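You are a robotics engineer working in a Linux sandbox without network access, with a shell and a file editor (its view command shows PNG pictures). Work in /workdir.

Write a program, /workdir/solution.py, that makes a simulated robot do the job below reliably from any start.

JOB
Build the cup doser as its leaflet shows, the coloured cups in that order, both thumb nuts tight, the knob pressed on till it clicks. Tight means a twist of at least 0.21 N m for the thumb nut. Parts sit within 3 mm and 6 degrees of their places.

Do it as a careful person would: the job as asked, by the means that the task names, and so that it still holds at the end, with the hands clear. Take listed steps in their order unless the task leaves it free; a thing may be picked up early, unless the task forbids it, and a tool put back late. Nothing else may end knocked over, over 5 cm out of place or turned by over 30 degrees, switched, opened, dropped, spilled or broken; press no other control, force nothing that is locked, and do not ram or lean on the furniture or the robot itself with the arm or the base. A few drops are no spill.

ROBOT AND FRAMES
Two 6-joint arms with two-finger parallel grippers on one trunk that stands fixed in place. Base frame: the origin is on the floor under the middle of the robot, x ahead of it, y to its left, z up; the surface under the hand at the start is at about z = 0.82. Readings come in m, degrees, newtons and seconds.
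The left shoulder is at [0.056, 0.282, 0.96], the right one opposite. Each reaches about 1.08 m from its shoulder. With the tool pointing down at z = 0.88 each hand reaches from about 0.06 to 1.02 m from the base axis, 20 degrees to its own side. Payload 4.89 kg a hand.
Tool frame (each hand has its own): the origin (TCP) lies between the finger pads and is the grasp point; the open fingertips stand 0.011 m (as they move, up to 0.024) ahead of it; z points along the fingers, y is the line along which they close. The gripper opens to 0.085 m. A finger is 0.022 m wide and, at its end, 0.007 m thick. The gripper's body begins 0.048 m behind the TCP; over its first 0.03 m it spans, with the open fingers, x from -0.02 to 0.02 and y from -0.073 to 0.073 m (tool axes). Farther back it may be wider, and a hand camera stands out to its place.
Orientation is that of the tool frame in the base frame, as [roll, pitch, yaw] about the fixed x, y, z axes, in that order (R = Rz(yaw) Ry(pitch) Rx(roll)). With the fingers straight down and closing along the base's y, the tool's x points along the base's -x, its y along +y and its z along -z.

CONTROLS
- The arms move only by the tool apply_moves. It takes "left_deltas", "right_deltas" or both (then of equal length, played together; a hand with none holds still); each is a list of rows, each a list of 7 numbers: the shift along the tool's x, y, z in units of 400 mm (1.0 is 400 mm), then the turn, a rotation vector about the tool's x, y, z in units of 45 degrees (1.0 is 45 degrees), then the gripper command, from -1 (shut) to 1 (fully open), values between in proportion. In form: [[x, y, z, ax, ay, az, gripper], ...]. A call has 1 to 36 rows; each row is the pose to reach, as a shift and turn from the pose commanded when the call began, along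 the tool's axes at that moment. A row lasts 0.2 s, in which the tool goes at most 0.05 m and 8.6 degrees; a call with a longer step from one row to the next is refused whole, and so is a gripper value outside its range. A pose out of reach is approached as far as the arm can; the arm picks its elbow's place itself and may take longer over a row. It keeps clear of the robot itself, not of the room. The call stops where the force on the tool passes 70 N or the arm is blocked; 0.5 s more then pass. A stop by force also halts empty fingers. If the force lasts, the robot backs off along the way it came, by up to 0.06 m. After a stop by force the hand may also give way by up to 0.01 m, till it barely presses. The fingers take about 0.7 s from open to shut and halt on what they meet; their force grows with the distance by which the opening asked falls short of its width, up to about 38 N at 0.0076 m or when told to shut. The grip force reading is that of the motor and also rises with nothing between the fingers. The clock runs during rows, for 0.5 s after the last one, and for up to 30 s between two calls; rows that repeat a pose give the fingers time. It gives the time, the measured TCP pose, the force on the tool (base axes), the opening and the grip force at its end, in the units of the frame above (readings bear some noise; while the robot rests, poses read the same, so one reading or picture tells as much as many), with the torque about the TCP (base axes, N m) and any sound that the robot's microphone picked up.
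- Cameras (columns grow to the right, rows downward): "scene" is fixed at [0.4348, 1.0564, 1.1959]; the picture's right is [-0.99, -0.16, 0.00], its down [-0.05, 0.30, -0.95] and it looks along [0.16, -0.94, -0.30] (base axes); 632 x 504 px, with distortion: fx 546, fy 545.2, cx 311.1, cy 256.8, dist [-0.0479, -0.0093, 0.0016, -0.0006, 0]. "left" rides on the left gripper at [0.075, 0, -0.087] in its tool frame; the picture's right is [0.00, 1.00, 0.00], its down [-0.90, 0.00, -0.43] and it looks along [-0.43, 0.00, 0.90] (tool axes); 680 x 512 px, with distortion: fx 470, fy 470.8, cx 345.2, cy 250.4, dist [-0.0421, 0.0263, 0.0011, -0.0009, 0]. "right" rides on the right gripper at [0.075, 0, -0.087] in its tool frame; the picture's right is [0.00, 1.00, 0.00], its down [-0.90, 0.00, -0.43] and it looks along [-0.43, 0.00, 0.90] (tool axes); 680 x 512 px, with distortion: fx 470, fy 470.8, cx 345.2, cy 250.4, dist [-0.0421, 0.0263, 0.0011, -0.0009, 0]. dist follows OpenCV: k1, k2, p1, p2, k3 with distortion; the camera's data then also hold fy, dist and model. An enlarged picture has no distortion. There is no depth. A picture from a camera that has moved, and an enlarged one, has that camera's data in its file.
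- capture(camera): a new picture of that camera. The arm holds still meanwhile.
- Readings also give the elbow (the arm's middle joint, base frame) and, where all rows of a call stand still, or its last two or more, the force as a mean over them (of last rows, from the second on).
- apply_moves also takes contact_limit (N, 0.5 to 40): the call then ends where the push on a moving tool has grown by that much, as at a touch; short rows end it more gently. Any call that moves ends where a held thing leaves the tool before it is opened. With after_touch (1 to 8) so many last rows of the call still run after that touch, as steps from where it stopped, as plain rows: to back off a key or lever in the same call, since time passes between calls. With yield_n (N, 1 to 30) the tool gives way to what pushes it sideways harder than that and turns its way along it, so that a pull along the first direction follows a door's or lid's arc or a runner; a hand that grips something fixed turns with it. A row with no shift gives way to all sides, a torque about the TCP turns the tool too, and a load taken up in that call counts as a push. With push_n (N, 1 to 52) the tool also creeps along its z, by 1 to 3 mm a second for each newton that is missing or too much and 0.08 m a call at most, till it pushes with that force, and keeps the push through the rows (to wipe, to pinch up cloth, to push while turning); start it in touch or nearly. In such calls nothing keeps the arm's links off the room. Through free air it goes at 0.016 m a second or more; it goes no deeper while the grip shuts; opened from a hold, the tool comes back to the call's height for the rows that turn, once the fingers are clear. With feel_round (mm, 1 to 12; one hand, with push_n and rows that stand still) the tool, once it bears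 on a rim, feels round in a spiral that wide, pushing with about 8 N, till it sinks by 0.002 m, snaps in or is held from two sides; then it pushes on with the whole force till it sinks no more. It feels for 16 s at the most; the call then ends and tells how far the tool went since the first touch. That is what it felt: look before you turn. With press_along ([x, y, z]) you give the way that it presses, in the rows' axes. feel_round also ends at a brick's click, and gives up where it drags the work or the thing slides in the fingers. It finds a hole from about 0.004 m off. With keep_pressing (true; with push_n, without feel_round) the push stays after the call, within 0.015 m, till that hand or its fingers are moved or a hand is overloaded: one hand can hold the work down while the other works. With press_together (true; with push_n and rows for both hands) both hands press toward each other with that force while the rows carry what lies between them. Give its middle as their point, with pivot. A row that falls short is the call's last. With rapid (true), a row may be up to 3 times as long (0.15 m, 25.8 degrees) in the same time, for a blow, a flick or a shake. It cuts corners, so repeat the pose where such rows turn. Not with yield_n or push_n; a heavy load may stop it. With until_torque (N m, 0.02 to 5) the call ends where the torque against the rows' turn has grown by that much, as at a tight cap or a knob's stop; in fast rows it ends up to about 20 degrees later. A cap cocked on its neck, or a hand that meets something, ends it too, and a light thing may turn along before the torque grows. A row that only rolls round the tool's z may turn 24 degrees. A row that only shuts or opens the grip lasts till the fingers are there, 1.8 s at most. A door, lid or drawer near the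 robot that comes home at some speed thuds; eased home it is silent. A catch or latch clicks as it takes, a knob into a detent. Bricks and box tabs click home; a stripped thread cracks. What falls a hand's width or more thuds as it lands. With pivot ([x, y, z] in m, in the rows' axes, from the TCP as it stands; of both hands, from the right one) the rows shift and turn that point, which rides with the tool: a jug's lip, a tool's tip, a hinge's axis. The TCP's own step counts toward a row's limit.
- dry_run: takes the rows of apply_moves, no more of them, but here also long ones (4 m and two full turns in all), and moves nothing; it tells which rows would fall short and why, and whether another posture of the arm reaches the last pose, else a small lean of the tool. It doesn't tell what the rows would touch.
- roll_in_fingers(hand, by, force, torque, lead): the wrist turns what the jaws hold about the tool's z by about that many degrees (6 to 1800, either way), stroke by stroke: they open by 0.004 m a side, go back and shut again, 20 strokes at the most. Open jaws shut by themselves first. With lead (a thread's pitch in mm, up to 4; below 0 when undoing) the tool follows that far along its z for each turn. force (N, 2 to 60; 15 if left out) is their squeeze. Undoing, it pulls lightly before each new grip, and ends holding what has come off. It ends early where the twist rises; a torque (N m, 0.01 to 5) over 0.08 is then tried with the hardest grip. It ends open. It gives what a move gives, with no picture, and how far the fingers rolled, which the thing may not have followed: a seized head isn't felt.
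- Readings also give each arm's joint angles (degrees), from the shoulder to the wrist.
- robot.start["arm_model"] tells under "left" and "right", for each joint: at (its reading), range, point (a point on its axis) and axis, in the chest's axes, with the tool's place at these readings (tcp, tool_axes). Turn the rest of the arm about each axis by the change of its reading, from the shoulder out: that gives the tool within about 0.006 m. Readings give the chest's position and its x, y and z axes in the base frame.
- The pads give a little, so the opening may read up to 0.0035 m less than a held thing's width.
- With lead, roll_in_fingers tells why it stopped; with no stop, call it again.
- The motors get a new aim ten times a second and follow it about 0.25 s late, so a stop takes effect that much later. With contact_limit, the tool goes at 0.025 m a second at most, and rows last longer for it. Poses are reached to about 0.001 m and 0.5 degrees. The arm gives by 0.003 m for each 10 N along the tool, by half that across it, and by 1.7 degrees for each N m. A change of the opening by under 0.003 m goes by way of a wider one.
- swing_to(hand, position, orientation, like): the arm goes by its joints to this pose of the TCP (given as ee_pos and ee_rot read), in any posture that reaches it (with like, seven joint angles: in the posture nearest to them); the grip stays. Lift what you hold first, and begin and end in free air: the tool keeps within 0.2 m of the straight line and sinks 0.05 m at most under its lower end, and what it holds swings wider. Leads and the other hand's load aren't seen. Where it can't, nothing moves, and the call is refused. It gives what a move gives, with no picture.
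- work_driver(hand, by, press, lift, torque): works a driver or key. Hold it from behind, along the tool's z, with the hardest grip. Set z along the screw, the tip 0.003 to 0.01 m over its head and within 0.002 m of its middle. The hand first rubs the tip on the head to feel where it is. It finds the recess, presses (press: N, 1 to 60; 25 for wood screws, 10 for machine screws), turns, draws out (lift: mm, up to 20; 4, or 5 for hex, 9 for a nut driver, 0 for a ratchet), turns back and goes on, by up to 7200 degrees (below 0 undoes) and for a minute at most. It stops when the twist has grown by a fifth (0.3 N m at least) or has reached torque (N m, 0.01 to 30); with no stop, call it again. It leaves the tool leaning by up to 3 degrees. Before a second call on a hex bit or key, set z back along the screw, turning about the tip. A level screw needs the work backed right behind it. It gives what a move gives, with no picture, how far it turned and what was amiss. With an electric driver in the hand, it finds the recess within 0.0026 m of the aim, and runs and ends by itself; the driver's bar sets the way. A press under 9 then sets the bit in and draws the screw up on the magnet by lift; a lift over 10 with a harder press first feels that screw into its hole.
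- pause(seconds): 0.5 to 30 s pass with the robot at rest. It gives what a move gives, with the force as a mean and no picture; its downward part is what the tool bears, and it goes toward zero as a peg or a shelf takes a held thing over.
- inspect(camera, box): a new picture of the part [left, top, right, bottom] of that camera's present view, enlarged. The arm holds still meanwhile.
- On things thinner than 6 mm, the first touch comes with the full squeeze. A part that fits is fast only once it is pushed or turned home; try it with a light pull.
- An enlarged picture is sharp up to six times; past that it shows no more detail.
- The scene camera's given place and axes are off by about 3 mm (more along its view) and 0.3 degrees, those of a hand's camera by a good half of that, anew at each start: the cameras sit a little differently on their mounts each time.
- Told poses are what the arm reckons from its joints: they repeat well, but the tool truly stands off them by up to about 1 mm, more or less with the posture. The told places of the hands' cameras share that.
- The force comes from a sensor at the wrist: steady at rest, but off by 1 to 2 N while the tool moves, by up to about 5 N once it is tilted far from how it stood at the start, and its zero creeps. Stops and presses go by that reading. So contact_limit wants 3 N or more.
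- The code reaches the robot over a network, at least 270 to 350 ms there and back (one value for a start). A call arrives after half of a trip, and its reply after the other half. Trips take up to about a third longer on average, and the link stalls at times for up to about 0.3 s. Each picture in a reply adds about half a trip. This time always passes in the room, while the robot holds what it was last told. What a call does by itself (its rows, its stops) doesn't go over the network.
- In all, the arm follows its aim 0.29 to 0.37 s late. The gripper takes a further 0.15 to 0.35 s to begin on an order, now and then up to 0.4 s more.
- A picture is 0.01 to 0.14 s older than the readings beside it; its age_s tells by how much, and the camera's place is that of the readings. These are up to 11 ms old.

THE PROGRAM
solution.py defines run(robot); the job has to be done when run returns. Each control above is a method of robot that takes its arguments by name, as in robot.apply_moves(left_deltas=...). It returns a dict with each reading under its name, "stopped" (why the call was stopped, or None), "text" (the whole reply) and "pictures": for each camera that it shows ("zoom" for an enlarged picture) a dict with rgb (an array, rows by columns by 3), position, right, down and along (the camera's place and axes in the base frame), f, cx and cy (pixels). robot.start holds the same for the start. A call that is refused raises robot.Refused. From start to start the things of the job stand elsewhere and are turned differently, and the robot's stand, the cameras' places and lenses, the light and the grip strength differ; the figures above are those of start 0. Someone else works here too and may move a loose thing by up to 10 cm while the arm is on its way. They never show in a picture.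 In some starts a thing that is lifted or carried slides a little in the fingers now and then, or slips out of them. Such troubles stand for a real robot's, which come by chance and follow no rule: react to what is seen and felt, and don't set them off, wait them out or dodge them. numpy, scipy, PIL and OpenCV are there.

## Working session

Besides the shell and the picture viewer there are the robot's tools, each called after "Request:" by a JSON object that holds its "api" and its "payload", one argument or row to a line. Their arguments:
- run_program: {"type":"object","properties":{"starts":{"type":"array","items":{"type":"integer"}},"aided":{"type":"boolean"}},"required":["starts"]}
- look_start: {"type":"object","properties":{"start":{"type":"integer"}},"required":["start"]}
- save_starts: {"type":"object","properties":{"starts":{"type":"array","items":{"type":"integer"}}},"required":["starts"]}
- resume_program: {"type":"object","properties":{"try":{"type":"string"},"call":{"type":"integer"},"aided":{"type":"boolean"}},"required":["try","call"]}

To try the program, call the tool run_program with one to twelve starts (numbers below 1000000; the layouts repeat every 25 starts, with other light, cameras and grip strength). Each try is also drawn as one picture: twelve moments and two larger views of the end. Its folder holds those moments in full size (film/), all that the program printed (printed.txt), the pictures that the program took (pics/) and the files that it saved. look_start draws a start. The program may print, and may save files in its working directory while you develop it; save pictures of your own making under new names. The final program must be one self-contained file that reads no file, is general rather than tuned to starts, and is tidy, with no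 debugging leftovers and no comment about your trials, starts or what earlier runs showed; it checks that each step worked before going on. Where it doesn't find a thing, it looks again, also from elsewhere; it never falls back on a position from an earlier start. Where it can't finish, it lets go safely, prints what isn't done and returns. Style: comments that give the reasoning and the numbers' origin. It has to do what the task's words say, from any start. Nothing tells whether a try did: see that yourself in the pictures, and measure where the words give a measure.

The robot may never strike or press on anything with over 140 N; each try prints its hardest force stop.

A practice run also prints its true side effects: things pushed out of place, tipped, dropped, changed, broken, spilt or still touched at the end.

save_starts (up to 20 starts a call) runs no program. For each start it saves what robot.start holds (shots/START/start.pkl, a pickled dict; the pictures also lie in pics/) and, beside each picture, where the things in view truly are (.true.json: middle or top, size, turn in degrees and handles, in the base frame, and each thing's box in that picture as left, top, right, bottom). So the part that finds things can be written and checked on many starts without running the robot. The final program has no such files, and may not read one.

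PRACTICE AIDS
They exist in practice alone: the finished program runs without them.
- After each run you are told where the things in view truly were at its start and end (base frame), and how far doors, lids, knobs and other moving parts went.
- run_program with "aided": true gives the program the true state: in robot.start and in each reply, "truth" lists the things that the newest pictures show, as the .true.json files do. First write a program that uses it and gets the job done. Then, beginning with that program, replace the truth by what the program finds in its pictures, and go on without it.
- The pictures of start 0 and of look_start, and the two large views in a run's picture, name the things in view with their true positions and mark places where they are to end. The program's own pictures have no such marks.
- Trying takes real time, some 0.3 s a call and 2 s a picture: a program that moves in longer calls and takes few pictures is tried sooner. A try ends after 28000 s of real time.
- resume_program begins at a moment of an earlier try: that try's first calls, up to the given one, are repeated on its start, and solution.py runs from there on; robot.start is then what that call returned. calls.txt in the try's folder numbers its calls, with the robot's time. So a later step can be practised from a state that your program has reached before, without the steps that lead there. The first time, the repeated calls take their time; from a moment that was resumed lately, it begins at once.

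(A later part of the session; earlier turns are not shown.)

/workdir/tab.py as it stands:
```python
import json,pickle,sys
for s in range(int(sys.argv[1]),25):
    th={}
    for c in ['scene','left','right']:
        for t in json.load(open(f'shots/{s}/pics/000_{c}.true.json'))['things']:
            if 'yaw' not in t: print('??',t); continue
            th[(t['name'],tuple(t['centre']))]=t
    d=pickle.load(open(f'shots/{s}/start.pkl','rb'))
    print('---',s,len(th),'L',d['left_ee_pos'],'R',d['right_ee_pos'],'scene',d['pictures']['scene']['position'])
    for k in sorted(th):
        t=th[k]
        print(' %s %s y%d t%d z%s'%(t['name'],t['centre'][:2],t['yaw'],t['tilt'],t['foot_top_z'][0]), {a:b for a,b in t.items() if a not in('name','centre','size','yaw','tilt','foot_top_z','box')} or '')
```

```bash
cd /workdir && cat src/h_job.py dev.py m1.py m5.py
```

```text
# ---------------------------------------------------------------- the job

class Step:
    """A part's place in the doser (mm, in the base's axes) and the height at which it meets its pin or hole."""

    def __init__(self, kind, x, y, z, entry=POST_TOP, tilts=(-30, 20)):
        self.kind, self.place, self.entry, self.tilts = kind, np.array([x, y, z]) * MM, entry * MM, tilts


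# The leaflet's order. The heights add up from the parts: collar 18, wheel 8, spacer 51, bridge 8.
STEPS = [
    Step(COLLAR, 0, 0, 0),
    Step(WHEEL, 0, 0, 18),
    *(Step(CUP[colour], x, y, 0, entry=26) for colour, (x, y) in zip(('red', 'green', 'yellow') * 2, CUP_HOLES)),
    Step(SPACER, 0, POST_Y, 0), Step(SPACER, 0, -POST_Y, 0),
    Step(BRIDGE, 0, 0, 51),
    Step(NUT, 0, POST_Y, 59, tilts=(0, 0)), Step(NUT, 0, -POST_Y, 59, tilts=(0, 0)),
    Step(KNOB, 0, 0, 63, tilts=(-20, 10)),
    Step(THROAT, 0, -CUP_CIRCLE, 45, entry=59)]

TOUCH = 8  # N; well over the 2 N that the sensor is off by on the move
SURE = {'metal': 0.3, 'black': 0.4}  # how well a part must match to be believed; coloured ones need 0.45


def believed(kind, score):
    return score > SURE.get(kind.colour, 0.45)


class Job:
    def __init__(self, robot):
        self.arms = [Arm(robot, 'left'), Arm(robot, 'right')]
        self.bench = None

    # ------------------------------------------------------------ moving about

    @staticmethod
    def parking(arm):
        return pose([0.38, arm.side * 0.5, 1.18], tool_axes(0))

    def travel(self, arm, goal):
        """Take one hand to a pose by a free way, with the other hand out of the way."""
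        for other in self.arms:
            if other is not arm and apart(other.T[:3, 3], self.parking(other)[:3, 3]) > 0.02:
                self.drive(other, self.parking(other))
        self.drive(arm, goal)

    def drive(self, arm, goal):
        route = plan_route(self.bench, arm, goal)
        if route is None:
            raise Mishap('no free way for the %s hand' % arm.name)
        if not arm.move(*route, pace=0.03 if arm.load else 0.045):
            raise Mishap('the %s hand was stopped: %s' % (arm.name, arm.reply['stopped']))

    @staticmethod
    def settle(arm, goal):
        """Go to a pose nearby. The arm lands up to 1 mm off, but its readings tell by how much."""
        for _ in range(3):
            if not arm.move(goal, pace=0.01):
                raise Mishap('the %s hand was stopped: %s' % (arm.name, arm.reply['stopped']))
            miss = inverse(goal) @ arm.T
            if np.linalg.norm(miss[:3, 3]) < 0.25 * MM and Rotation.from_matrix(miss[:3, :3]).magnitude() < 0.003:
                break

    def arms_for(self, point):
        """The arms with a cost each for working at a point, the best first."""
        costs = [3 * apart(arm.shoulder, point) + 0.4 * (apart(arm.T[:3, 3], self.parking(arm)[:3, 3]) < 0.02)
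                 for arm in self.arms]
        return sorted(zip(costs, self.arms), key=lambda item: item[0])

    def view(self, arm, target, distances, yaws, pitches, radius=None):
        """A picture of a target from the first of the given viewpoints that has room, or None."""
        poses = np.array([viewpoint(target, distance, yaw, pitch)
                          for distance in distances for yaw in yaws for pitch in pitches])
        free = (self.bench.arm_room(arm, poses) > 0.015) & (self.bench.finger_room(poses, OPEN) > 0.015)
        if not free.any():
            return None
        arm.opening = OPEN
        self.travel(arm, poses[free.argmax()])
        return arm.look(target, radius) if radius else arm.look()

    # ------------------------------------------------------------ looking

    def find_base(self):
        left, right = self.arms
        right.move(self.parking(right))
        level = pose([0.6, 0.1, 0.82 - BENCH_Z * MM])  # the bench is at about 0.82
        for x, y in ((0.5, 0.12), (0.6, 0.12), (0.5, 0.3), (0.5, -0.1), (0.4, 0.12)):
            left.move(pose([x, y, 1.2], tool_axes(0)))
            pictures = [left.look()]
            base = Thing(BASE, spot(pictures, lambda p: p.tone, level, base_look, range(-12, 13, 4)))
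            fit(base, pictures, (10, 10, 3, 0.05, 0.05, 5), reach=6 * MM)
            if edge_share(base, pictures)[0] > 0.4:
                self.bench = Bench(base)
                return
        raise Trouble('the base is not to be seen')

    def tune(self, arm):
        """Calibrate an arm's camera on the base. The first arm tells where the base is; the second follows it."""
        target, pictures = self.bench.at(0, 0, 20), []
        for yaw, pitch, distance in ((0, 10, 0.3), (-80, 0, 0.27), (0, -15, 0.25), (80, 0, 0.27)):
            pictures.append(self.view(arm, target, [distance], [yaw * arm.side, yaw * arm.side / 2], [pitch]))
        pictures = [picture for picture in pictures if picture]
        base = Thing(BASE, self.bench.base.T)
        calibrate(arm, base, pictures)
        if edge_share(base, pictures)[0] < 0.45:
            raise Trouble('the %s camera does not bear out the base' % arm.name)
        arm.white = white_of(base, pictures)
        if arm is self.arms[0]:
            self.bench = Bench(base)
        else:
            arm.bias = self.bench.base.T[:3, 3] - base.T[:3, 3]
            arm.note(arm.reply)

    def sweep(self, arm, shift=0):
        """Overlapping pictures of one arm's half of the bench."""
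        pictures = [self.view(arm, self.bench.at((85, 55)[k % 2], arm.side * (y + shift), -20), (0.33, 0.37),
                              (90 * arm.side, 60 * arm.side), (14, 0))
                    for k, y in enumerate(range(100, 600, 95))]
        return [picture for picture in pictures if picture]

    def take_stock(self, pictures, parts, shunned=()):
        """Find in the pictures as many as they show of some parts whose places are not known."""
        # Plain colours first: what is known is left out of the search for the rest.
        for kind in (WHEEL, BRIDGE, *CUP.values(), KNOB, COLLAR, SPACER, THROAT, NUT):
            wanted = [part for part in parts if part.shape is kind and part.T is None]
            if not wanted:
                continue
            if kind.period:
                found = [find_flat(self.bench, kind, pictures)]
            else:
                places = suspects(self.bench, kind, pictures, len(wanted) + (6 if kind.colour == 'metal' else 3))
                found = [recognise(self.bench, kind, place, pictures, 0.75 * kind.size + 4 * MM) for place in places]
            for thing, score in sorted(found, key=lambda item: -item[1]):
                if wanted and believed(kind, score + 0.08):  # a close look will judge more strictly
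                    taken = [other.middle for other in self.bench.things() if other.shape.size < 0.06]
                    if kind.period or all(np.linalg.norm(thing.middle - p) > 18 * MM for p in [*taken, *shunned]):
                        wanted.pop().T = thing.T

    def close_look(self, part):
        """Measure a part from two sides. Tells whether it is there."""
        kind, pictures = part.shape, []
        arm = self.arms_for(part.middle)[0][1]
        first = 1 if tool_angles(arm.T)[0] > 0 else -1
        for side in (first, -first):
            picture = self.view(arm, part.middle, (0.3, 0.34) if kind.period else (0.24, 0.29),
                                side * np.array([50, 35, 65, 20, 85, 5]), (-10, -18, 0, -28),
                                None if kind.period else 0.06)
            pictures += [picture] if picture else []
        if kind.period:
            thing = fit(Thing(kind, part.T), pictures, (6, 6, 3, 3, 3, 4), others=self.bench.things(part), reach=5 * MM)
            score = edge_share(thing, pictures, self.bench.things(part))[0]
        else:
            thing, score = recognise(self.bench, kind, part.middle, pictures, 12 * MM, part)
        log('close', kind.name, 'score %.2f' % score, thing and 'lean %.0f' % lean(thing.T), thing and thing.middle.round(4))
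        if believed(kind, score):
            part.T = thing.T
        return believed(kind, score)

    def locate(self, part):
        """Measure a part closely; if it is not where it was, look round there, then everywhere."""
        shunned = []
        for attempt in range(6):
            if part.T is not None:
                if self.close_look(part):
                    return
                part.lose()
                shunned += [part.last_seen] * (attempt > 0)
            if attempt < 2 and part.last_seen is not None:
                arm = self.arms_for(part.last_seen)[0][1]
                target = np.array([*part.last_seen[:2], self.bench.at(0, 0)[2]])
                pictures = [self.view(arm, target, (0.36, 0.32), (yaw, 0.6 * yaw), (10, 0, -12)) for yaw in (70, 0, -70)]
                self.take_stock([picture for picture in pictures if picture], [part], shunned)
            if part.T is None:
                pictures = [picture for arm in self.arms for picture in self.sweep(arm, -30 * (attempt % 3))]
                self.take_stock(pictures, [p for p in self.bench.parts if p.T is None], shunned)
        raise Trouble('the %s is not to be found' % part.shape.name)

    # ------------------------------------------------------------ handling

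    def take(self, part, plan):
        arm, others = plan.arm, self.bench.things(part)
        arm.opening, part.T = plan.opening, plan.start
        self.travel(arm, shifted(plan.take, 0.05 * way_in(plan.take)))
        # Someone may have moved it meanwhile.
        pictures = [arm.look()]
        seen = fit(Thing(part.shape, part.T), pictures, (2, 2, 0.3, 0.5, 0.5, 0.5), others=others)
        share, shift = edge_share(seen, pictures, others)[0], seen.middle - part.middle
        log('hover', 'share %.2f' % share, (shift / MM).round(1))
        if share < 0.3 or np.linalg.norm(shift) > 3 * MM:
            raise Mishap('the %s has moved' % part.shape.name)
        goal = shifted(plan.take, shift * [1, 1, 0])
        arm.move(shifted(goal, 0.03 * way_in(goal)), pace=0.015)
        if not arm.move(goal, pace=0.005, contact_limit=TOUCH) and np.linalg.norm(arm.T[:3, 3] - goal[:3, 3]) > 2 * MM:
            raise Mishap('the fingers met something on the way to the %s' % part.shape.name)
        arm.grip(0)
        log('grip', 'gap %.1f of %.1f' % (arm.gap / MM, plan.hold.width / MM), 'miss', ((arm.T[:3, 3] - goal[:3, 3]) / MM).round(1), arm.force.round(1))
        # The pads give, so the opening reads up to 3.5 mm less than the width.
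        if not -4.5 * MM < arm.gap - plan.hold.width < 2 * MM:
            raise Mishap('the fingers did not close on the %s as they should' % part.shape.name)
        # The pads centre the part, but do not make up for where the hand landed along them.
        arm.load, arm.grasp = part, shifted(inverse(plan.take) @ part.T, (inverse(arm.T) @ goal)[:3, 3] * [1, 0, 1])
        if not arm.move(shifted(arm.T, 0.025 * UP), pace=0.01):
            raise Mishap('the %s did not come up' % part.shape.name)

    def measure_load(self, arm):
        """Measure how the part sits in the fingers, for it may have slid. Gives the picture."""
        part, picture = arm.load, arm.look()
        others, axes = self.bench.things(part), arm.T[:3, :3]
        pads = carry(arm.T, [0, 0, fingertip(arm.gap) - 8 * MM])

        def tried(x, z, swivel):
            start = nudged(part.T, np.concatenate([axes @ [x, 0, z] * MM, np.radians(swivel) * axes[:, 1]]), pads)
            # The pads hold it centred and square; it can only slide and swivel between them.
            spin = 0.3 if part.shape is BRIDGE else 3
            # One view cannot tell nearer from larger, so the grip, not the apparent size, has to give the distance.
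            thing = fit(Thing(part.shape, start), [picture], (0.6, 1, 1.2, 0.4, 2, spin), axes, others, swell=0.04)
            return edge_share(thing, [picture], others)[0], thing

        share, thing = tried(0, 0, 0)
        if share < 0.6:
            found = [tried(x, z, swivel) for x in (-5, 0, 5) for z in (-4, 0, 4, 8) for swivel in (-14, 0, 14)]
            share, thing = max([(share + 0.05, thing), *found], key=lambda item: item[0])
        grasp = inverse(arm.T) @ thing.T
        log('in hand', 'share %.2f' % share, ((carry(grasp, part.shape.middle) - carry(arm.grasp, part.shape.middle)) / MM).round(1),
            Rotation.from_matrix(grasp[:3, :3] @ arm.grasp[:3, :3].T).as_rotvec(degrees=True).round(1))
        show(picture, [thing], others)
        if share < 0.3:
            raise Mishap('the %s is not seen in the fingers' % part.shape.name)
        arm.grasp, part.T = grasp, thing.T
        return picture

    def let_go(self, arm):
        """Open the fingers a little and draw them straight off the part."""
        arm.load = None
        arm.grip(arm.gap + 2 * MM + RELEASE)
        arm.move(shifted(arm.T, 0.045 * way_in(arm.T)), pace=0.015)

    def set_down(self, arm, goal):
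        part = arm.load
        self.travel(arm, shifted(goal @ inverse(arm.grasp), 0.03 * UP))
        self.measure_load(arm)
        goal = squared(part.T, goal)
        arm.move(shifted(goal @ inverse(arm.grasp), 8 * MM * UP), pace=0.01)
        arm.move(shifted(arm.T, -12 * MM * UP), pace=0.003, contact_limit=4)
        log('down', arm.reply['stopped'], ((part.T[:3, 3] - goal[:3, 3]) / MM).round(1), arm.force.round(1))
        self.let_go(arm)

    # ------------------------------------------------------------ building

    def built(self, kind):
        return [part for part in self.bench.built if part.shape is kind]

    def seat(self, step, picture=None):
        """Where a step's part is to end. A picture taken close by tells it better than the memory."""
        base, others = self.bench.base, self.bench.things()
        if picture:
            base = fit(Thing(BASE, base.T), [picture], (0.6, 0.6, 0.5, 0.02, 0.02, 0.05), others=others[1:], reach=1.5 * MM)
            log('base', ((base.T[:3, 3] - self.bench.base.T[:3, 3]) / MM).round(2), '%.2f %d' % edge_share(base, [picture], others[1:]))
        carrier = {'cup': WHEEL, 'throat': BRIDGE}.get(step.kind.name.split()[-1])
        if not carrier:
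            return base.T @ pose(step.place)
        thing = self.built(carrier)[0]
        if picture:
            before = thing.T
            fit(thing, [picture], (0.7, 0.7, 0.5, 0.2, 0.2, 3), others=others, reach=2.5 * MM)
            log(carrier.name, ((thing.T[:3, 3] - self.bench.base.T[:3, 3]) / MM).round(2), '%.2f' % (heading(thing.T) - heading(base.T)), '%.2f %d' % edge_share(thing, [picture], others))
        askew = wrapped(heading(thing.T) - heading(base.T), carrier.period)
        frame = pose([*thing.T[:2, 3], base.T[2, 3]], turn('z', heading(base.T) + askew))
        return frame @ pose(step.place)

    def put_in(self, arm, plan, step):
        """Lower the held part onto its pin or into its hole, till it rests."""
        part, rise = arm.load, step.entry - step.place[2]
        self.travel(arm, shifted(plan.put, (rise + 0.022) * UP))
        seat = self.seat(step, self.measure_load(arm))
        goal = squared(part.T, seat, part.shape.period)
        tool = goal @ inverse(arm.grasp)
        self.settle(arm, shifted(tool, (rise + 4 * MM) * UP))
        arm.move(shifted(arm.T, -(rise + 6 * MM) * UP), pace=0.005, contact_limit=TOUCH)
        log('lowered', arm.reply['stopped'], ((part.T[:3, 3] - goal[:3, 3]) / MM).round(1), arm.force.round(1))
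        if part.T[2, 3] - goal[2, 3] > 2 * MM and part.shape not in (NUT, KNOB):
            press = arm.T[:3, :3].T @ -UP
            arm.play([arm.row(arm.T, arm.T)] * 3, push_n=10, feel_round=3, press_along=press.tolist())
            log('felt', arm.reply['text'][:300], ((part.T[:3, 3] - goal[:3, 3]) / MM).round(1), arm.force.round(1))

    def in_place(self, arm, part, step):
        """Look whether a part sits where it should."""
        pictures, others, seat = [arm.look()], self.bench.things(part), self.seat(step)
        thing = Thing(part.shape, squared(part.T, seat, part.shape.period))
        fit(thing, pictures, (0.7, 0.7, 3, 1, 1, 2), others=others)
        share = edge_share(thing, pictures, others)[0]
        off = thing.middle - seat[:3, 3] - part.shape.middle[2] * UP
        log('check', part.shape.name, 'share %.2f' % share, (off / MM).round(1), 'lean %.1f' % lean(thing.T), 'heading %.1f' % heading(thing.T))
        show(pictures[0], [thing], others)
        part.T = thing.T
        return share > 0.35 and np.linalg.norm(off) < 2.5 * MM

    def recover(self):
        """After a mishap: get the hands free and clear."""
        for arm in self.arms:
            if arm.load:
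                arm.move(shifted(arm.T, max(self.bench.at(0, 0, 100)[2] - arm.load.T[2, 3], 0) * UP), pace=0.01)
                goal = plan_set_aside(self.bench, arm)
                if goal is None:
                    raise Trouble('there is no room to set the %s down' % arm.load.shape.name)
                self.set_down(arm, goal)
            if arm.opening == 0 and arm.gap > 8 * MM:
                arm.grip(arm.gap + 2 * MM + RELEASE)
            if arm.T[2, 3] < self.bench.at(0, 0, 130)[2]:
                arm.move(shifted(arm.T, 0.05 * way_in(arm.T)), pace=0.015)

    def install(self, step):
        loose = [part for part in self.bench.parts if part.shape is step.kind and part not in self.bench.built]
        seat = self.seat(step)
        part = min(loose, key=lambda p: np.inf if p.T is None else apart(p.middle, seat[:3, 3]))
        for attempt in range(8):
            try:
                if attempt:
                    self.recover()
                self.locate(part)
                arms, seat = self.arms_for(part.middle), self.seat(step)
                plan = plan_carry(self.bench, arms, part, [(0, seat)], step.tilts)
                direct = plan is not None
                plan = plan or plan_regrasp(self.bench, arms, part, seat[:3, 3])
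                if not plan:
                    raise Mishap('there is no room to grip the %s' % part.shape.name)
                log('plan', direct, plan.arm.name, 'tilt', plan.hold.tilt, 'cost %.1f' % plan.cost, tool_angles(plan.take).round(), tool_angles(plan.put).round())
                self.take(part, plan)
                if not direct:
                    self.set_down(plan.arm, plan.goal)
                    continue
                self.put_in(plan.arm, plan, step)
                checkpoint(self, 'held')
                self.let_go(plan.arm)
                if self.in_place(plan.arm, part, step):
                    self.bench.built.append(part)
                    return
            except Mishap as mishap:
                print('Trying again:', mishap)
        raise Trouble('the %s could not be put in' % part.shape.name)

    def prepare(self):
        self.find_base()
        pictures = []
        for arm in self.arms:
            self.tune(arm)
            pictures += self.sweep(arm)
        self.take_stock(pictures, self.bench.parts)


def squared(T, goal, period=0):
    """The goal pose of a part, turned about its axis (by whole periods, if any) to be nearest to T."""
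    relative = goal[:3, :3].T @ T[:3, :3]
    spin = np.degrees(np.arctan2(relative[1, 0] - relative[0, 1], relative[0, 0] + relative[1, 1]))
    return goal @ pose(axes=turn('z', period * round(spin / period) if period else spin))

# ---- development harness
import pickle, os, time, traceback
class Counting:
    def __init__(s, robot, n=0): s._r=robot; s.n=n; s.start=robot.start; s.Refused=robot.Refused
    def __getattr__(s, name):
        f=getattr(s._r,name)
        def g(*a,**k):
            s.n+=1; return f(*a,**k)
        return g
ROBOT=[None]; SHOWN=[0]
def log(*a): print('[%d]'%ROBOT[0].n,*a,flush=True)
def show(p,things,others=()):
    im=p.rgb[...,::-1].copy()
    for t in things:
        P,tg=outline(p,t,others)
        if len(P)<4: continue
        _,miss,clear=find_edges(p,P,tg,0.7*MM)
        for uv,c in zip(p.project(P),clear): cv2.circle(im,tuple(np.round(uv*16).astype(int)),16,(0,255,0) if c>.5 else (255,0,255),-1,cv2.LINE_AA,4)
    cv2.imwrite('o%03d.jpg'%ROBOT[0].n,im[::-1,::-1])
SHAPES={v.name:v for v in [*globals().values(),*CUP.values(),*FIXTURES] if isinstance(v,Shape)}
def checkpoint(job,tag):
    th=lambda t:(t.T,t.last_seen)
    b=job.bench
    st=dict(n=ROBOT[0].n,tag=tag,base=b.base.T,parts=[th(p) for p in b.parts],built=[b.parts.index(p) for p in b.built],
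        arms=[{k:(b.parts.index(v) if k=='load' and v else v) for k,v in vars(a).items() if k not in('robot','reply','lens')}|dict(lens={k:(v[:,:,:0] if k=='rgb' else v) for k,v in a.lens.items()}) for a in job.arms])
    pickle.dump(st,open('c%03d.pkl'%st['n'],'wb'))
def restore(robot,path):
    st=pickle.load(open(path,'rb')); r=ROBOT[0]=Counting(robot,st['n']); job=Job.__new__(Job); job.bench=b=Bench(Thing(BASE,st['base']))
    for p,(T,l) in zip(b.parts,st['parts']): p.T,p.last_seen=T,l
    b.built=[b.parts[i] for i in st['built']]; job.arms=[]
    for d in st['arms']:
        a=Arm.__new__(Arm); vars(a).update(d); a.robot=r; a.reply=robot.start
        if a.load is not None: a.load=b.parts[a.load]
        job.arms.append(a)
    return job
def run(robot):
    ROBOT[0]=Counting(robot); job=Job(ROBOT[0]); t0=time.process_time()
    try:
        job.prepare(); checkpoint(job,'ready'); log('missing',[p.shape.name for p in job.bench.parts if p.T is None],'cpu %.0f'%(time.process_time()-t0))
        for step in STEPS[:4]:
            job.install(step); checkpoint(job,'built')
    except Exception: print(traceback.format_exc()[-900:])
def tail(r): return ' | '.join(l for l in r['text'].split('\n') if not re.match(r'(left|right)_|chest|clock|(left|right) joints',l))
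import re
def hold(job,step):
    part=max([p for p in job.bench.parts if p.shape is step.kind and p not in job.bench.built],key=lambda p:p.T[1,3])
    for k in range(4):
        try:
            job.recover(); job.locate(part)
            plan=plan_carry(job.bench,job.arms_for(part.middle),part,[(0,job.seat(step))],step.tilts)
            job.take(part,plan); job.put_in(plan.arm,plan,step); checkpoint(job,'x'); return plan.arm,part
        except Mishap as m: print(m)
def run(robot):
    job=restore(robot,'/workdir/runs/012_start10/c098.pkl'); R=ROBOT[0]
    try:
        step=STEPS[13]; arm,part=hold(job,step); z0=job.bench.base.T[2,3]
        for k in range(9):
            arm.move(shifted(arm.T,-2*MM*UP),pace=0.001)
            log('z %.1f'%((part.T[2,3]-z0)/MM),arm.force,arm.gap,tail(arm.reply),[(k,v) for k,v in arm.reply.items() if not re.match('left|right|chest|clock|text|stopped|pictures',k)])
            if arm.force[2]>36: break
        job.measure_load(arm); log('z %.1f'%((part.T[2,3]-z0)/MM))
        job.let_go(arm); job.in_place(arm,part,step); job.bench.built.append(part)
        job.view(arm,part.middle,[0.2],[0],[-28],0.03)
        job.install(STEPS[14])
    except Exception: print(traceback.format_exc()[-900:])
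```

```bash
cd /workdir && ls runs && cat runs/014*/printed.txt | cut -c1-600 && ls runs/014* && ls v | head -80
```

```text
002_start1
004_start0
005_start0
006_start15
006_start23
006_start3
006_start9
007_start29
007_start33
007_start46
007_start47
008_start5
009_start5
010_start5
011_start5
012_start10
013_start10
014_start10
[103] close knob score 0.86 lean 0 [0.6004 0.3645 0.8426]
[105] hover share 0.90 [-0.  -0.1 -0.1]
[108] grip gap 26.0 of 26.0 miss [ 0.1 -0.1  0.5] [ 0.7 -0.8  0.9]
[111] in hand share 0.77 [-0.1 -0.8 -0.1] [ 0.1 -0.1  0. ]
[111] base [-0.34  0.07  0.01] 0.69 224
[115] lowered None [ 0.4  0.1 -1. ] [ 0.  -1.   2.3]
[116] z 60.8 [-0.5 -1.8  4.9] 0.026 heard: snap [('heard', 'snap')]
[117] z 60.7 [-1.6 -0.5  9.1] 0.026  []
[118] z 60.7 [-2.1  0.4 13.4] 0.026  []
[119] z 60.5 [-3.3  0.8 17.3] 0.026  []
[120] z 59.1 [-3.4  0.3 18.1] 0.0256  []
[121] z 57.2 [-2.8  0.9 18.3] 0.0256  []
[122] z 56.5 [-1.8  1.3 19.5] 0.0256  []
[123] z 55.1 [-0.9  1.7 19.7] 0.0256  []
[124] z 53.8 [-1.7  1.1 22.8] 0.0256  []
[125] in hand share 0.75 [-0.3  0.1 -4.9] [ 0.   0.8 -0. ]
[125] z 58.7
[128] check knob share 0.84 [ 0.4  0.  -1.8] lean 0.1 heading 0.7
[135] close feed throat score 0.63 lean 1 [ 0.8429 -0.2518  0.8539]
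[135] plan True right tilt 0 cost 2.7 [ 1. -0. -1.] [ 0. -0.  0.]
[137] hover share 0.60 [ 0.9  0.  -0. ]
[140] grip gap 52.4 of 54.0 miss [ 0.1 -0.   0.6] [0.1 0.6 0. ]
[143] in hand share 0.62 [-0.1  0.3 -0.2] [ 0.  -2.2  0. ]
[143] base [ 0.18 -0.23  0.45] 0.66 162
[143] bridge [ 0.63  0.28 51.13] -0.04 0.94 145
[147] lowered stopped in row 5 (right hand): the force on the tool changed by as much as was asked; the commanded pose now lies on the row's line, as far along as the tool got [ 0.9 -0.2 13.9] [0.6 0.9 0.5]
[148] felt clock: 349.9
left_ee_pos: [0.3798, 0.4998, 1.1805]
left_ee_rot: [179.8, 0.0, 179.9]
left_ft_force: [0.2, -0.8, 0.5]
left_mean force: [0.47, -0.63, 0.64]
left_ft_torque: [0.14, 0.04, 0.0]
left_finger_gap: 0.0851
left_grasp_force: 0.0
left_joint angles: [-37.9, -25.5, 0.0, 103.9, 78.5, 90.2, -38.0]
le [ 1.4  0.8 12.1] [-0.7 -0.3  8. ]
[151] check feed throat share 0.09 [0.4 0.1 0.8] lean 1.0 heading -0.7
[155] close feed throat score 0.13 lean 104 [0.6721 0.0996 0.9351]
[165] close feed throat score 0.62 lean 57 [0.8476 0.0933 0.8476]
[165] plan True left tilt -30 cost 6.3 [-171.   26.    9.] [ 90. -30.   0.]
[169] hover share 0.64 [-0.3  0.2 -0.1]
[172] grip gap 53.2 of 54.0 miss [-0.8 -0.2  0.5] [ 0.6 -0.1  4.4]
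[176] in hand share 0.67 [-1.1 -0.4  1.9] [ 0.1 -0.  -1.4]
[176] base [0.04 0.51 0.37] 0.46 129
[176] bridge [ 0.36  0.64 51.24] -0.02 0.61 103
[180] lowered None [-0.1  0.2 -1.7] [0.6 1.8 0.3]
[183] check feed throat share 0.64 [-0.2 -0.  -1.6] lean 0.8 heading 81.5
c115.pkl
c148.pkl
c180.pkl
calls.txt
film
film.png
o111.jpg
o125.jpg
o128.jpg
o143.jpg
o151.jpg
o176.jpg
o183.jpg
pics
printed.txt
solution.py
m.png
m1.png
m2.png
```

```bash
cd /workdir && cat runs/012*10/printed.txt | cut -c1-300; cat runs/013*/printed.txt | cut -c1-400; cat m4.py; python3 tab.py 0 | head -60
```

```text
[47] close spacer score 0.88 lean 0 [0.7906 0.4846 0.8562]
[47] plan True left tilt 0 cost 2.9 [-2. -0.  0.] [0. 0. 0.]
[49] hover share 0.84 [ 0.2 -0.3  0. ]
[52] grip gap 19.6 of 20.0 miss [-0.5  0.1  0.8] [ 0.4 -0.2  0.4]
[55] in hand share 0.84 [-1.6 -0.5  1.9] [-0.5  1.1  0.5]
[55] base [ 0.11 -0.13  0.11] 0.65 272
[57] lowered None [ 1.   0.  -1.4] [ 4.4 -0.6  2.2]
[60] check spacer share 0.91 [ 0.4 -0.1 -0.1] lean 0.3 heading 1.4
[64] close spacer score 0.91 lean 0 [0.6647 0.5546 0.8564]
[64] plan True left tilt 0 cost 2.5 [-4. -0.  0.] [0. 0. 0.]
[66] hover share 0.93 [-0.1  0.   0. ]
[69] grip gap 19.9 of 20.0 miss [ 0.9 -0.3  0.1] [ 0.2 -1.   0.3]
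[72] in hand share 0.89 [-0.3 -0.4  1.6] [-0.5  1.2  0.6]
[72] base [0.01 0.08 0.26] 0.67 244
[76] lowered None [ 0.9 -0.2 -1.3] [ 3.  -0.8  2. ]
[79] check spacer share 0.90 [ 0.5 -0.1  0.4] lean 0.2 heading 3.2
[83] close bridge score 0.84 lean 0 [0.7954 0.1398 0.847 ]
[83] plan True left tilt 0 cost 3.0 [-90.   0.  -0.] [-90.   0.  -0.]
[85] hover share 0.85 [-0. -0.  0.]
[88] grip gap 42.0 of 42.0 miss [ 0.5  0.3 -0.3] [0.2 0.  3.6]
[91] in hand share 0.83 [-0.7 -0.2 -0.5] [ 0.  -0.1  0.1]
[91] base [ 0.06 -0.13 -0.11] 0.47 107
[95] lowered None [0.1 0.4 0.7] [-0.9 -0.2  4.5]
[98] check bridge share 0.88 [ 0.1  0.8 -0. ] lean 0.0 heading 0.0
[104] close thumb nut score 0.84 lean 2 [ 0.6518 -0.3162  0.8291]
Traceback (most recent call last):
  File "solution.py", line 1609, in run
    arm,part=hold(job,STEPS[11]); arm.load=None; z0=arm.T[2,3]
             ~~~~^^^^^^^^^^^^^^^
  File "solution.py", line 1602, in hold
    job.take(part,plan); job.put_in(plan.arm,plan,step); checkpoint(job,'x'); return plan.arm,part
    ~~~~~~~~^^^^^^^^^^^
  File "solution.py", line 1385, in take
    arm, others = plan.arm, self.bench.things(part)
                  ^^^^^^^^
AttributeError: 'NoneType' object has no attribute 'arm'

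[103] close thumb nut score 0.81 lean 1 [ 0.7277 -0.0941  0.8389]
[105] hover share 0.75 [ 0.1 -0.2 -0.1]
[108] grip gap 29.6 of 29.4 miss [0.4 0.5 0.2] [ 0.7 -0.7  0.7]
[111] in hand share 0.88 [-0.  -0.5 -0. ] [-0.1 -0.6 -0. ]
[111] base [-0.22 -0.1   0.09] 0.55 180
[113] lowered stopped in row 5 (left hand): the force on the tool changed by as much as was asked; the commanded pose now lies on the row's line, as far along as the tool got [0.4 0.1 7.4] [ 0.1 -0.4  1.8]
[115] roll dz -1.4 [ 0.8 -1.1  0.3] [0.17, 0.12, 0.0] 0.0452 293.2 fingers rolled: 360.0 | strokes: 4 ['stopped', 'text', 'clock', 'fingers rolled', 'strokes', 'pictures']
[117] roll dz -4.7 [ 0.3 -0.4  0.1] [0.09, 0.05, 0.0] 0.0441 359.4 fingers rolled: 1060.0 | strokes: 7 
[119] roll dz -7.1 [ 0.7 -0.3  0.4] [0.06, 0.11, 0.0] 0.0441 431.1 fingers rolled: 788.0 | strokes: 7 | stopped: the twist at the wrist rose to the torque asked for 
[121] roll dz -8.3 [ 0.1 -0.7  0.8] [0.13, 0.03, 0.01] 0.0441 501.9 fingers rolled: 398.0 | strokes: 9 | stopped: the twist at the wrist rose to the torque asked for 
[123] roll dz -8.9 [ 0.2 -0.2  1. ] [0.07, 0.06, 0.01] 0.0431 572.0 fingers rolled: 428.0 | strokes: 9 | stopped: the twist at the wrist rose to the torque asked for 
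def tail(r): return ' | '.join(l for l in r['text'].split('\n') if not re.match(r'(left|right)_|chest|clock|(left|right) joints',l))
import re
def hold(job,step):
    part=max([p for p in job.bench.parts if p.shape is step.kind and p not in job.bench.built],key=lambda p:p.T[1,3])
    for k in range(4):
        try:
            job.recover(); job.locate(part)
            plan=plan_carry(job.bench,job.arms_for(part.middle),part,[(0,job.seat(step))],step.tilts)
            job.take(part,plan); job.put_in(plan.arm,plan,step); checkpoint(job,'x'); return plan.arm,part
        except Mishap as m: print(m)
def run(robot):
    job=restore(robot,'/workdir/runs/012_start10/c098.pkl'); R=ROBOT[0]
    try:
        arm,part=hold(job,STEPS[11]); arm.load=None; z0=arm.T[2,3]
        arm.move(shifted(arm.T,-1*MM*UP),pace=0.003)
        for k in range(5):
            r=arm.note(R.roll_in_fingers(hand=arm.name,by=1800 if k else 360,force=15,torque=0.3,lead=1.25))
            log('roll dz %.1f'%((arm.T[2,3]-z0)/MM),arm.force,r[arm.name+'_ft_torque'],arm.gap,r['clock'],tail(r),[k for k in r if not re.match('left|right|chest',k)] if k==0 else '')
            show(arm.look(),[])
    except Exception: print(traceback.format_exc()[-900:])
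--- 0 16 L [0.5441, 0.2728, 1.1512] R [0.5168, -0.2165, 1.094] scene [0.4348 1.0564 1.1959]
 black spacer [0.574, 0.442] y-62 t0 z0.83 
 black spacer [0.832, 0.443] y77 t0 z0.82 
 blue bridge [0.746, 0.19] y-90 t0 z0.842 
 brass collar [0.549, 0.547] y-142 t0 z0.83 
 cup wheel [0.696, 0.415] y-90 t0 z0.83 
 doser base [0.62, 0.19] y-90 t0 z0.83 
 feed throat [0.825, -0.012] y90 t0 z0.82 
 green dose cup [0.562, -0.079] y101 t0 z0.83 
 green dose cup [0.626, -0.109] y-90 t0 z0.83 
 red dose cup [0.555, -0.158] y176 t0 z0.83 
 red dose cup [0.798, -0.103] y91 t84 z0.813 
 spindle knob [0.836, 0.489] y39 t0 z0.82 
 thumb nut [0.57, 0.002] y83 t0 z0.83 
 thumb nut [0.679, -0.101] y13 t0 z0.83 
 yellow dose cup [0.687, -0.165] y177 t0 z0.83 
 yellow dose cup [0.728, -0.28] y-93 t0 z0.82 
--- 1 16 L [0.5184, 0.2122, 1.169] R [0.5015, -0.2503, 1.1235] scene [0.3192 0.9778 1.4732]
 black spacer [0.666, 0.504] y-92 t0 z0.83 
 black spacer [0.688, 0.355] y-140 t0 z0.83 
 blue bridge [0.846, 0.19] y-90 t0 z0.842 
 brass collar [0.909, 0.322] y131 t0 z0.82 
 cup wheel [0.796, 0.415] y-90 t0 z0.83 
 doser base [0.72, 0.19] y-90 t0 z0.83 
 feed throat [0.922, -0.033] y-127 t0 z0.82 
 green dose cup [0.646, -0.173] y79 t0 z0.83 
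 green dose cup [0.763, -0.265] y2 t83 z0.811 
 red dose cup [0.88, -0.254] y-121 t0 z0.82 
 red dose cup [0.899, -0.151] y-43 t0 z0.82 
 spindle knob [0.73, 0.678] y-40 t88 z0.819 
 thumb nut [0.763, 0.03] y129 t0 z0.83 
 thumb nut [0.908, 0.059] y128 t0 z0.82 
 yellow dose cup [0.788, -0.115] y-54 t0 z0.83 
 yellow dose cup [0.824, -0.22] y12 t0 z0.83 
--- 2 16 L [0.6041, 0.2476, 1.138] R [0.5408, -0.1469, 1.1581] scene [0.4277 0.832  1.5869]
 black spacer [0.585, 0.499] y-103 t0 z0.83 
 black spacer [0.679, 0.5] y-70 t0 z0.83 
 blue bridge [0.746, 0.09] y-90 t0 z0.842 
 brass collar [0.633, 0.53] y27 t29 z0.817 
 cup wheel [0.669, 0.352] y9 t0 z0.83 
 doser base [0.62, 0.09] y-90 t0 z0.83 
 feed throat [0.746, -0.366] y-89 t0 z0.82 
 green dose cup [0.772, -0.292] y16 t0 z0.83 
 green dose cup [0.814, 0.001] y-168 t0 z0.82 
 red dose cup [0.583, -0.149] y-167 t0 z0.83 
 red dose cup [0.596, -0.33] y46 t0 z0.83 
 spindle knob [0.807, 0.313] y-34 t0 z0.82 
 thumb nut [0.589, -0.09] y-163 t0 z0.83 
 thumb nut [0.68, -0.237] y58 t0 z0.83 
 yellow dose cup [0.798, -0.065] y6 t0 z0.82 
 yellow dose cup [0.802, 0.073] y6 t0 z0.82 
--- 3 16 L [0.5281, 0.1875, 1.1245] R [0.5213, -0.2056, 1.1524] scene [0.3907 0.879  1.5102]
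 black spacer [0.695, 0.481] y-56 t0 z0.83 
 black spacer [0.85, 0.46] y138 t0 z0.82 
 blue bridge [0.796, 0.09] y-90 t0 z0.842 
 brass collar [0.839, 0.515] y91 t25 z0.82 
 cup wheel [0.746, 0.315] y-90 t0 z0.83 
 doser base [0.67, 0.09] y-90 t0 z0.83 
 feed throat [0.853, -0.252] y-23 t69 z0.793 
 green dose cup [0.676, -0.222] y81 t0 z0.83 Traceback (most recent call last):
  File "/workdir/tab.py", line 12, in <module>
    print(' %s %s y%d t%d z%s'%(t['name'],t['centre'][:2],t['yaw'],t['tilt'],t['foot_top_z'][0]), {a:b for a,b in t.items() if a not in('name','centre','size','yaw','tilt','foot_top_z','box')} or '')
    ~~~~~^^^^^^^^^^^^^^^^^^^^^^^^^^^^^^^^^^^^^^^^^^^^^^^^^^^^^^^^^^^^^^^^^^^^^^^^^^^^^^^^^^^^^^^^^^^^^^^^^^^^^^^^^^^^^^^^^^^^^^^^^^^^^^^^^^^^^^^^^^^^^^^^^^^^^^^^^^^^^^^^^^^^^^^^^^^^^^^^^^^^^^^^^^^^^^
BrokenPipeError: [Errno 32] Broken pipe
```

```bash
cd /workdir && ls pics runs/002_start1/pics runs/004_start0/pics | head -80; cat runs/014_start10/calls.txt | tail -50 | cut -c1-200
```

```text
pics:

runs/002_start1/pics:
000_left.json
000_left.png
000_right.json
000_right.png
000_scene.json
000_scene.png

runs/004_start0/pics:
000_left.json
000_left.png
000_right.json
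000_right.png
000_scene.json
000_scene.png
002_left.json
002_left.png
003_zoom.json
003_zoom.png
004_zoom.json
004_zoom.png
005_zoom.json
005_zoom.png
006_zoom.json
006_zoom.png
007_zoom.json
007_zoom.png
009_zoom.json
009_zoom.png
010_zoom.json
010_zoom.png
011_zoom.json
011_zoom.png
012_zoom.json
012_zoom.png
134 305.6 s apply_moves
135 305.9 s inspect
136 310.3 s apply_moves
137 310.6 s capture
138 312.7 s apply_moves
139 315.5 s apply_moves
140 317.6 s apply_moves
141 319.7 s apply_moves
142 324.7 s apply_moves
143 325.0 s capture
144 327.2 s apply_moves
145 328.9 s apply_moves
146 330.6 s apply_moves
147 332.4 s apply_moves
148 349.9 s apply_moves
149 352.7 s apply_moves
150 355.0 s apply_moves
151 355.3 s capture
152 358.9 s apply_moves
153 359.2 s inspect
154 363.6 s apply_moves
155 363.9 s inspect
156 370.6 s apply_moves
157 370.9 s capture
158 374.6 s apply_moves
159 375.0 s capture
160 378.7 s apply_moves
161 379.0 s capture
162 408.4 s apply_moves
163 408.7 s inspect
164 413.2 s apply_moves
165 413.5 s inspect
166 422.1 s apply_moves
167 427.9 s apply_moves
168 430.2 s apply_moves
169 430.5 s capture
170 432.6 s apply_moves
171 435.3 s apply_moves
172 437.9 s apply_moves
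173 440.0 s apply_moves
174 447.0 s apply_moves
175 452.7 s apply_moves
176 453.0 s capture
177 456.9 s apply_moves
178 458.6 s apply_moves
179 460.3 s apply_moves
180 462.6 s apply_moves
181 464.6 s apply_moves
182 466.9 s apply_moves
183 467.2 s capture
```

View /workdir/runs/014_start10/film.png

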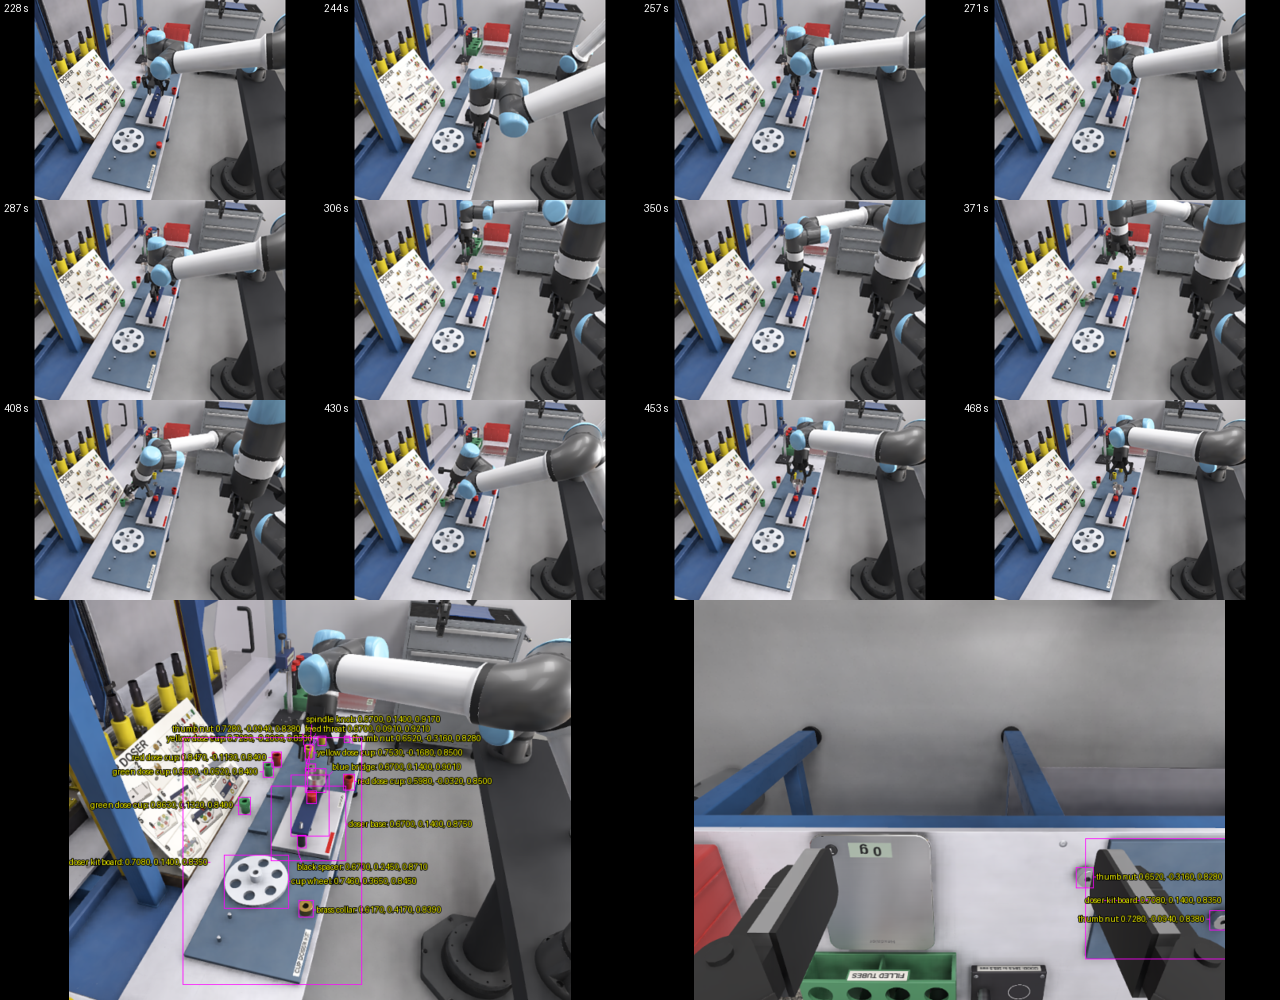

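```bash
cd /workdir && cat mont.py; python3 - <<'E'
import cv2,glob
fs=sorted(glob.glob('runs/004_start0/pics/0*_zoom.png'))
print(fs)
E
python3 mont.py v/m.png 3 0.75 runs/004_start0/pics/00[3-7]_zoom.png runs/004_start0/pics/002_left.png
```

```text
import sys,cv2,numpy as np
def mont(files,out,cols=3,scale=1.0):
    ims=[cv2.imread(f) if isinstance(f,str) else f for f in files]
    h=max(i.shape[0] for i in ims); w=max(i.shape[1] for i in ims)
    rows=(len(ims)+cols-1)//cols
    M=np.zeros((rows*h,cols*w,3),np.uint8)
    for k,i in enumerate(ims):
        M[(k//cols)*h:(k//cols)*h+i.shape[0],(k%cols)*w:(k%cols)*w+i.shape[1]]=i
    if scale!=1: M=cv2.resize(M,None,fx=scale,fy=scale,interpolation=cv2.INTER_AREA if scale<1 else cv2.INTER_CUBIC)
    cv2.imwrite(out,M)
if __name__=='__main__':
    mont(sys.argv[4:],sys.argv[1],int(sys.argv[2]),float(sys.argv[3]))
['runs/004_start0/pics/003_zoom.png', 'runs/004_start0/pics/004_zoom.png', 'runs/004_start0/pics/005_zoom.png', 'runs/004_start0/pics/006_zoom.png', 'runs/004_start0/pics/007_zoom.png', 'runs/004_start0/pics/009_zoom.png', 'runs/004_start0/pics/010_zoom.png', 'runs/004_start0/pics/011_zoom.png', 'runs/004_start0/pics/012_zoom.png']
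```

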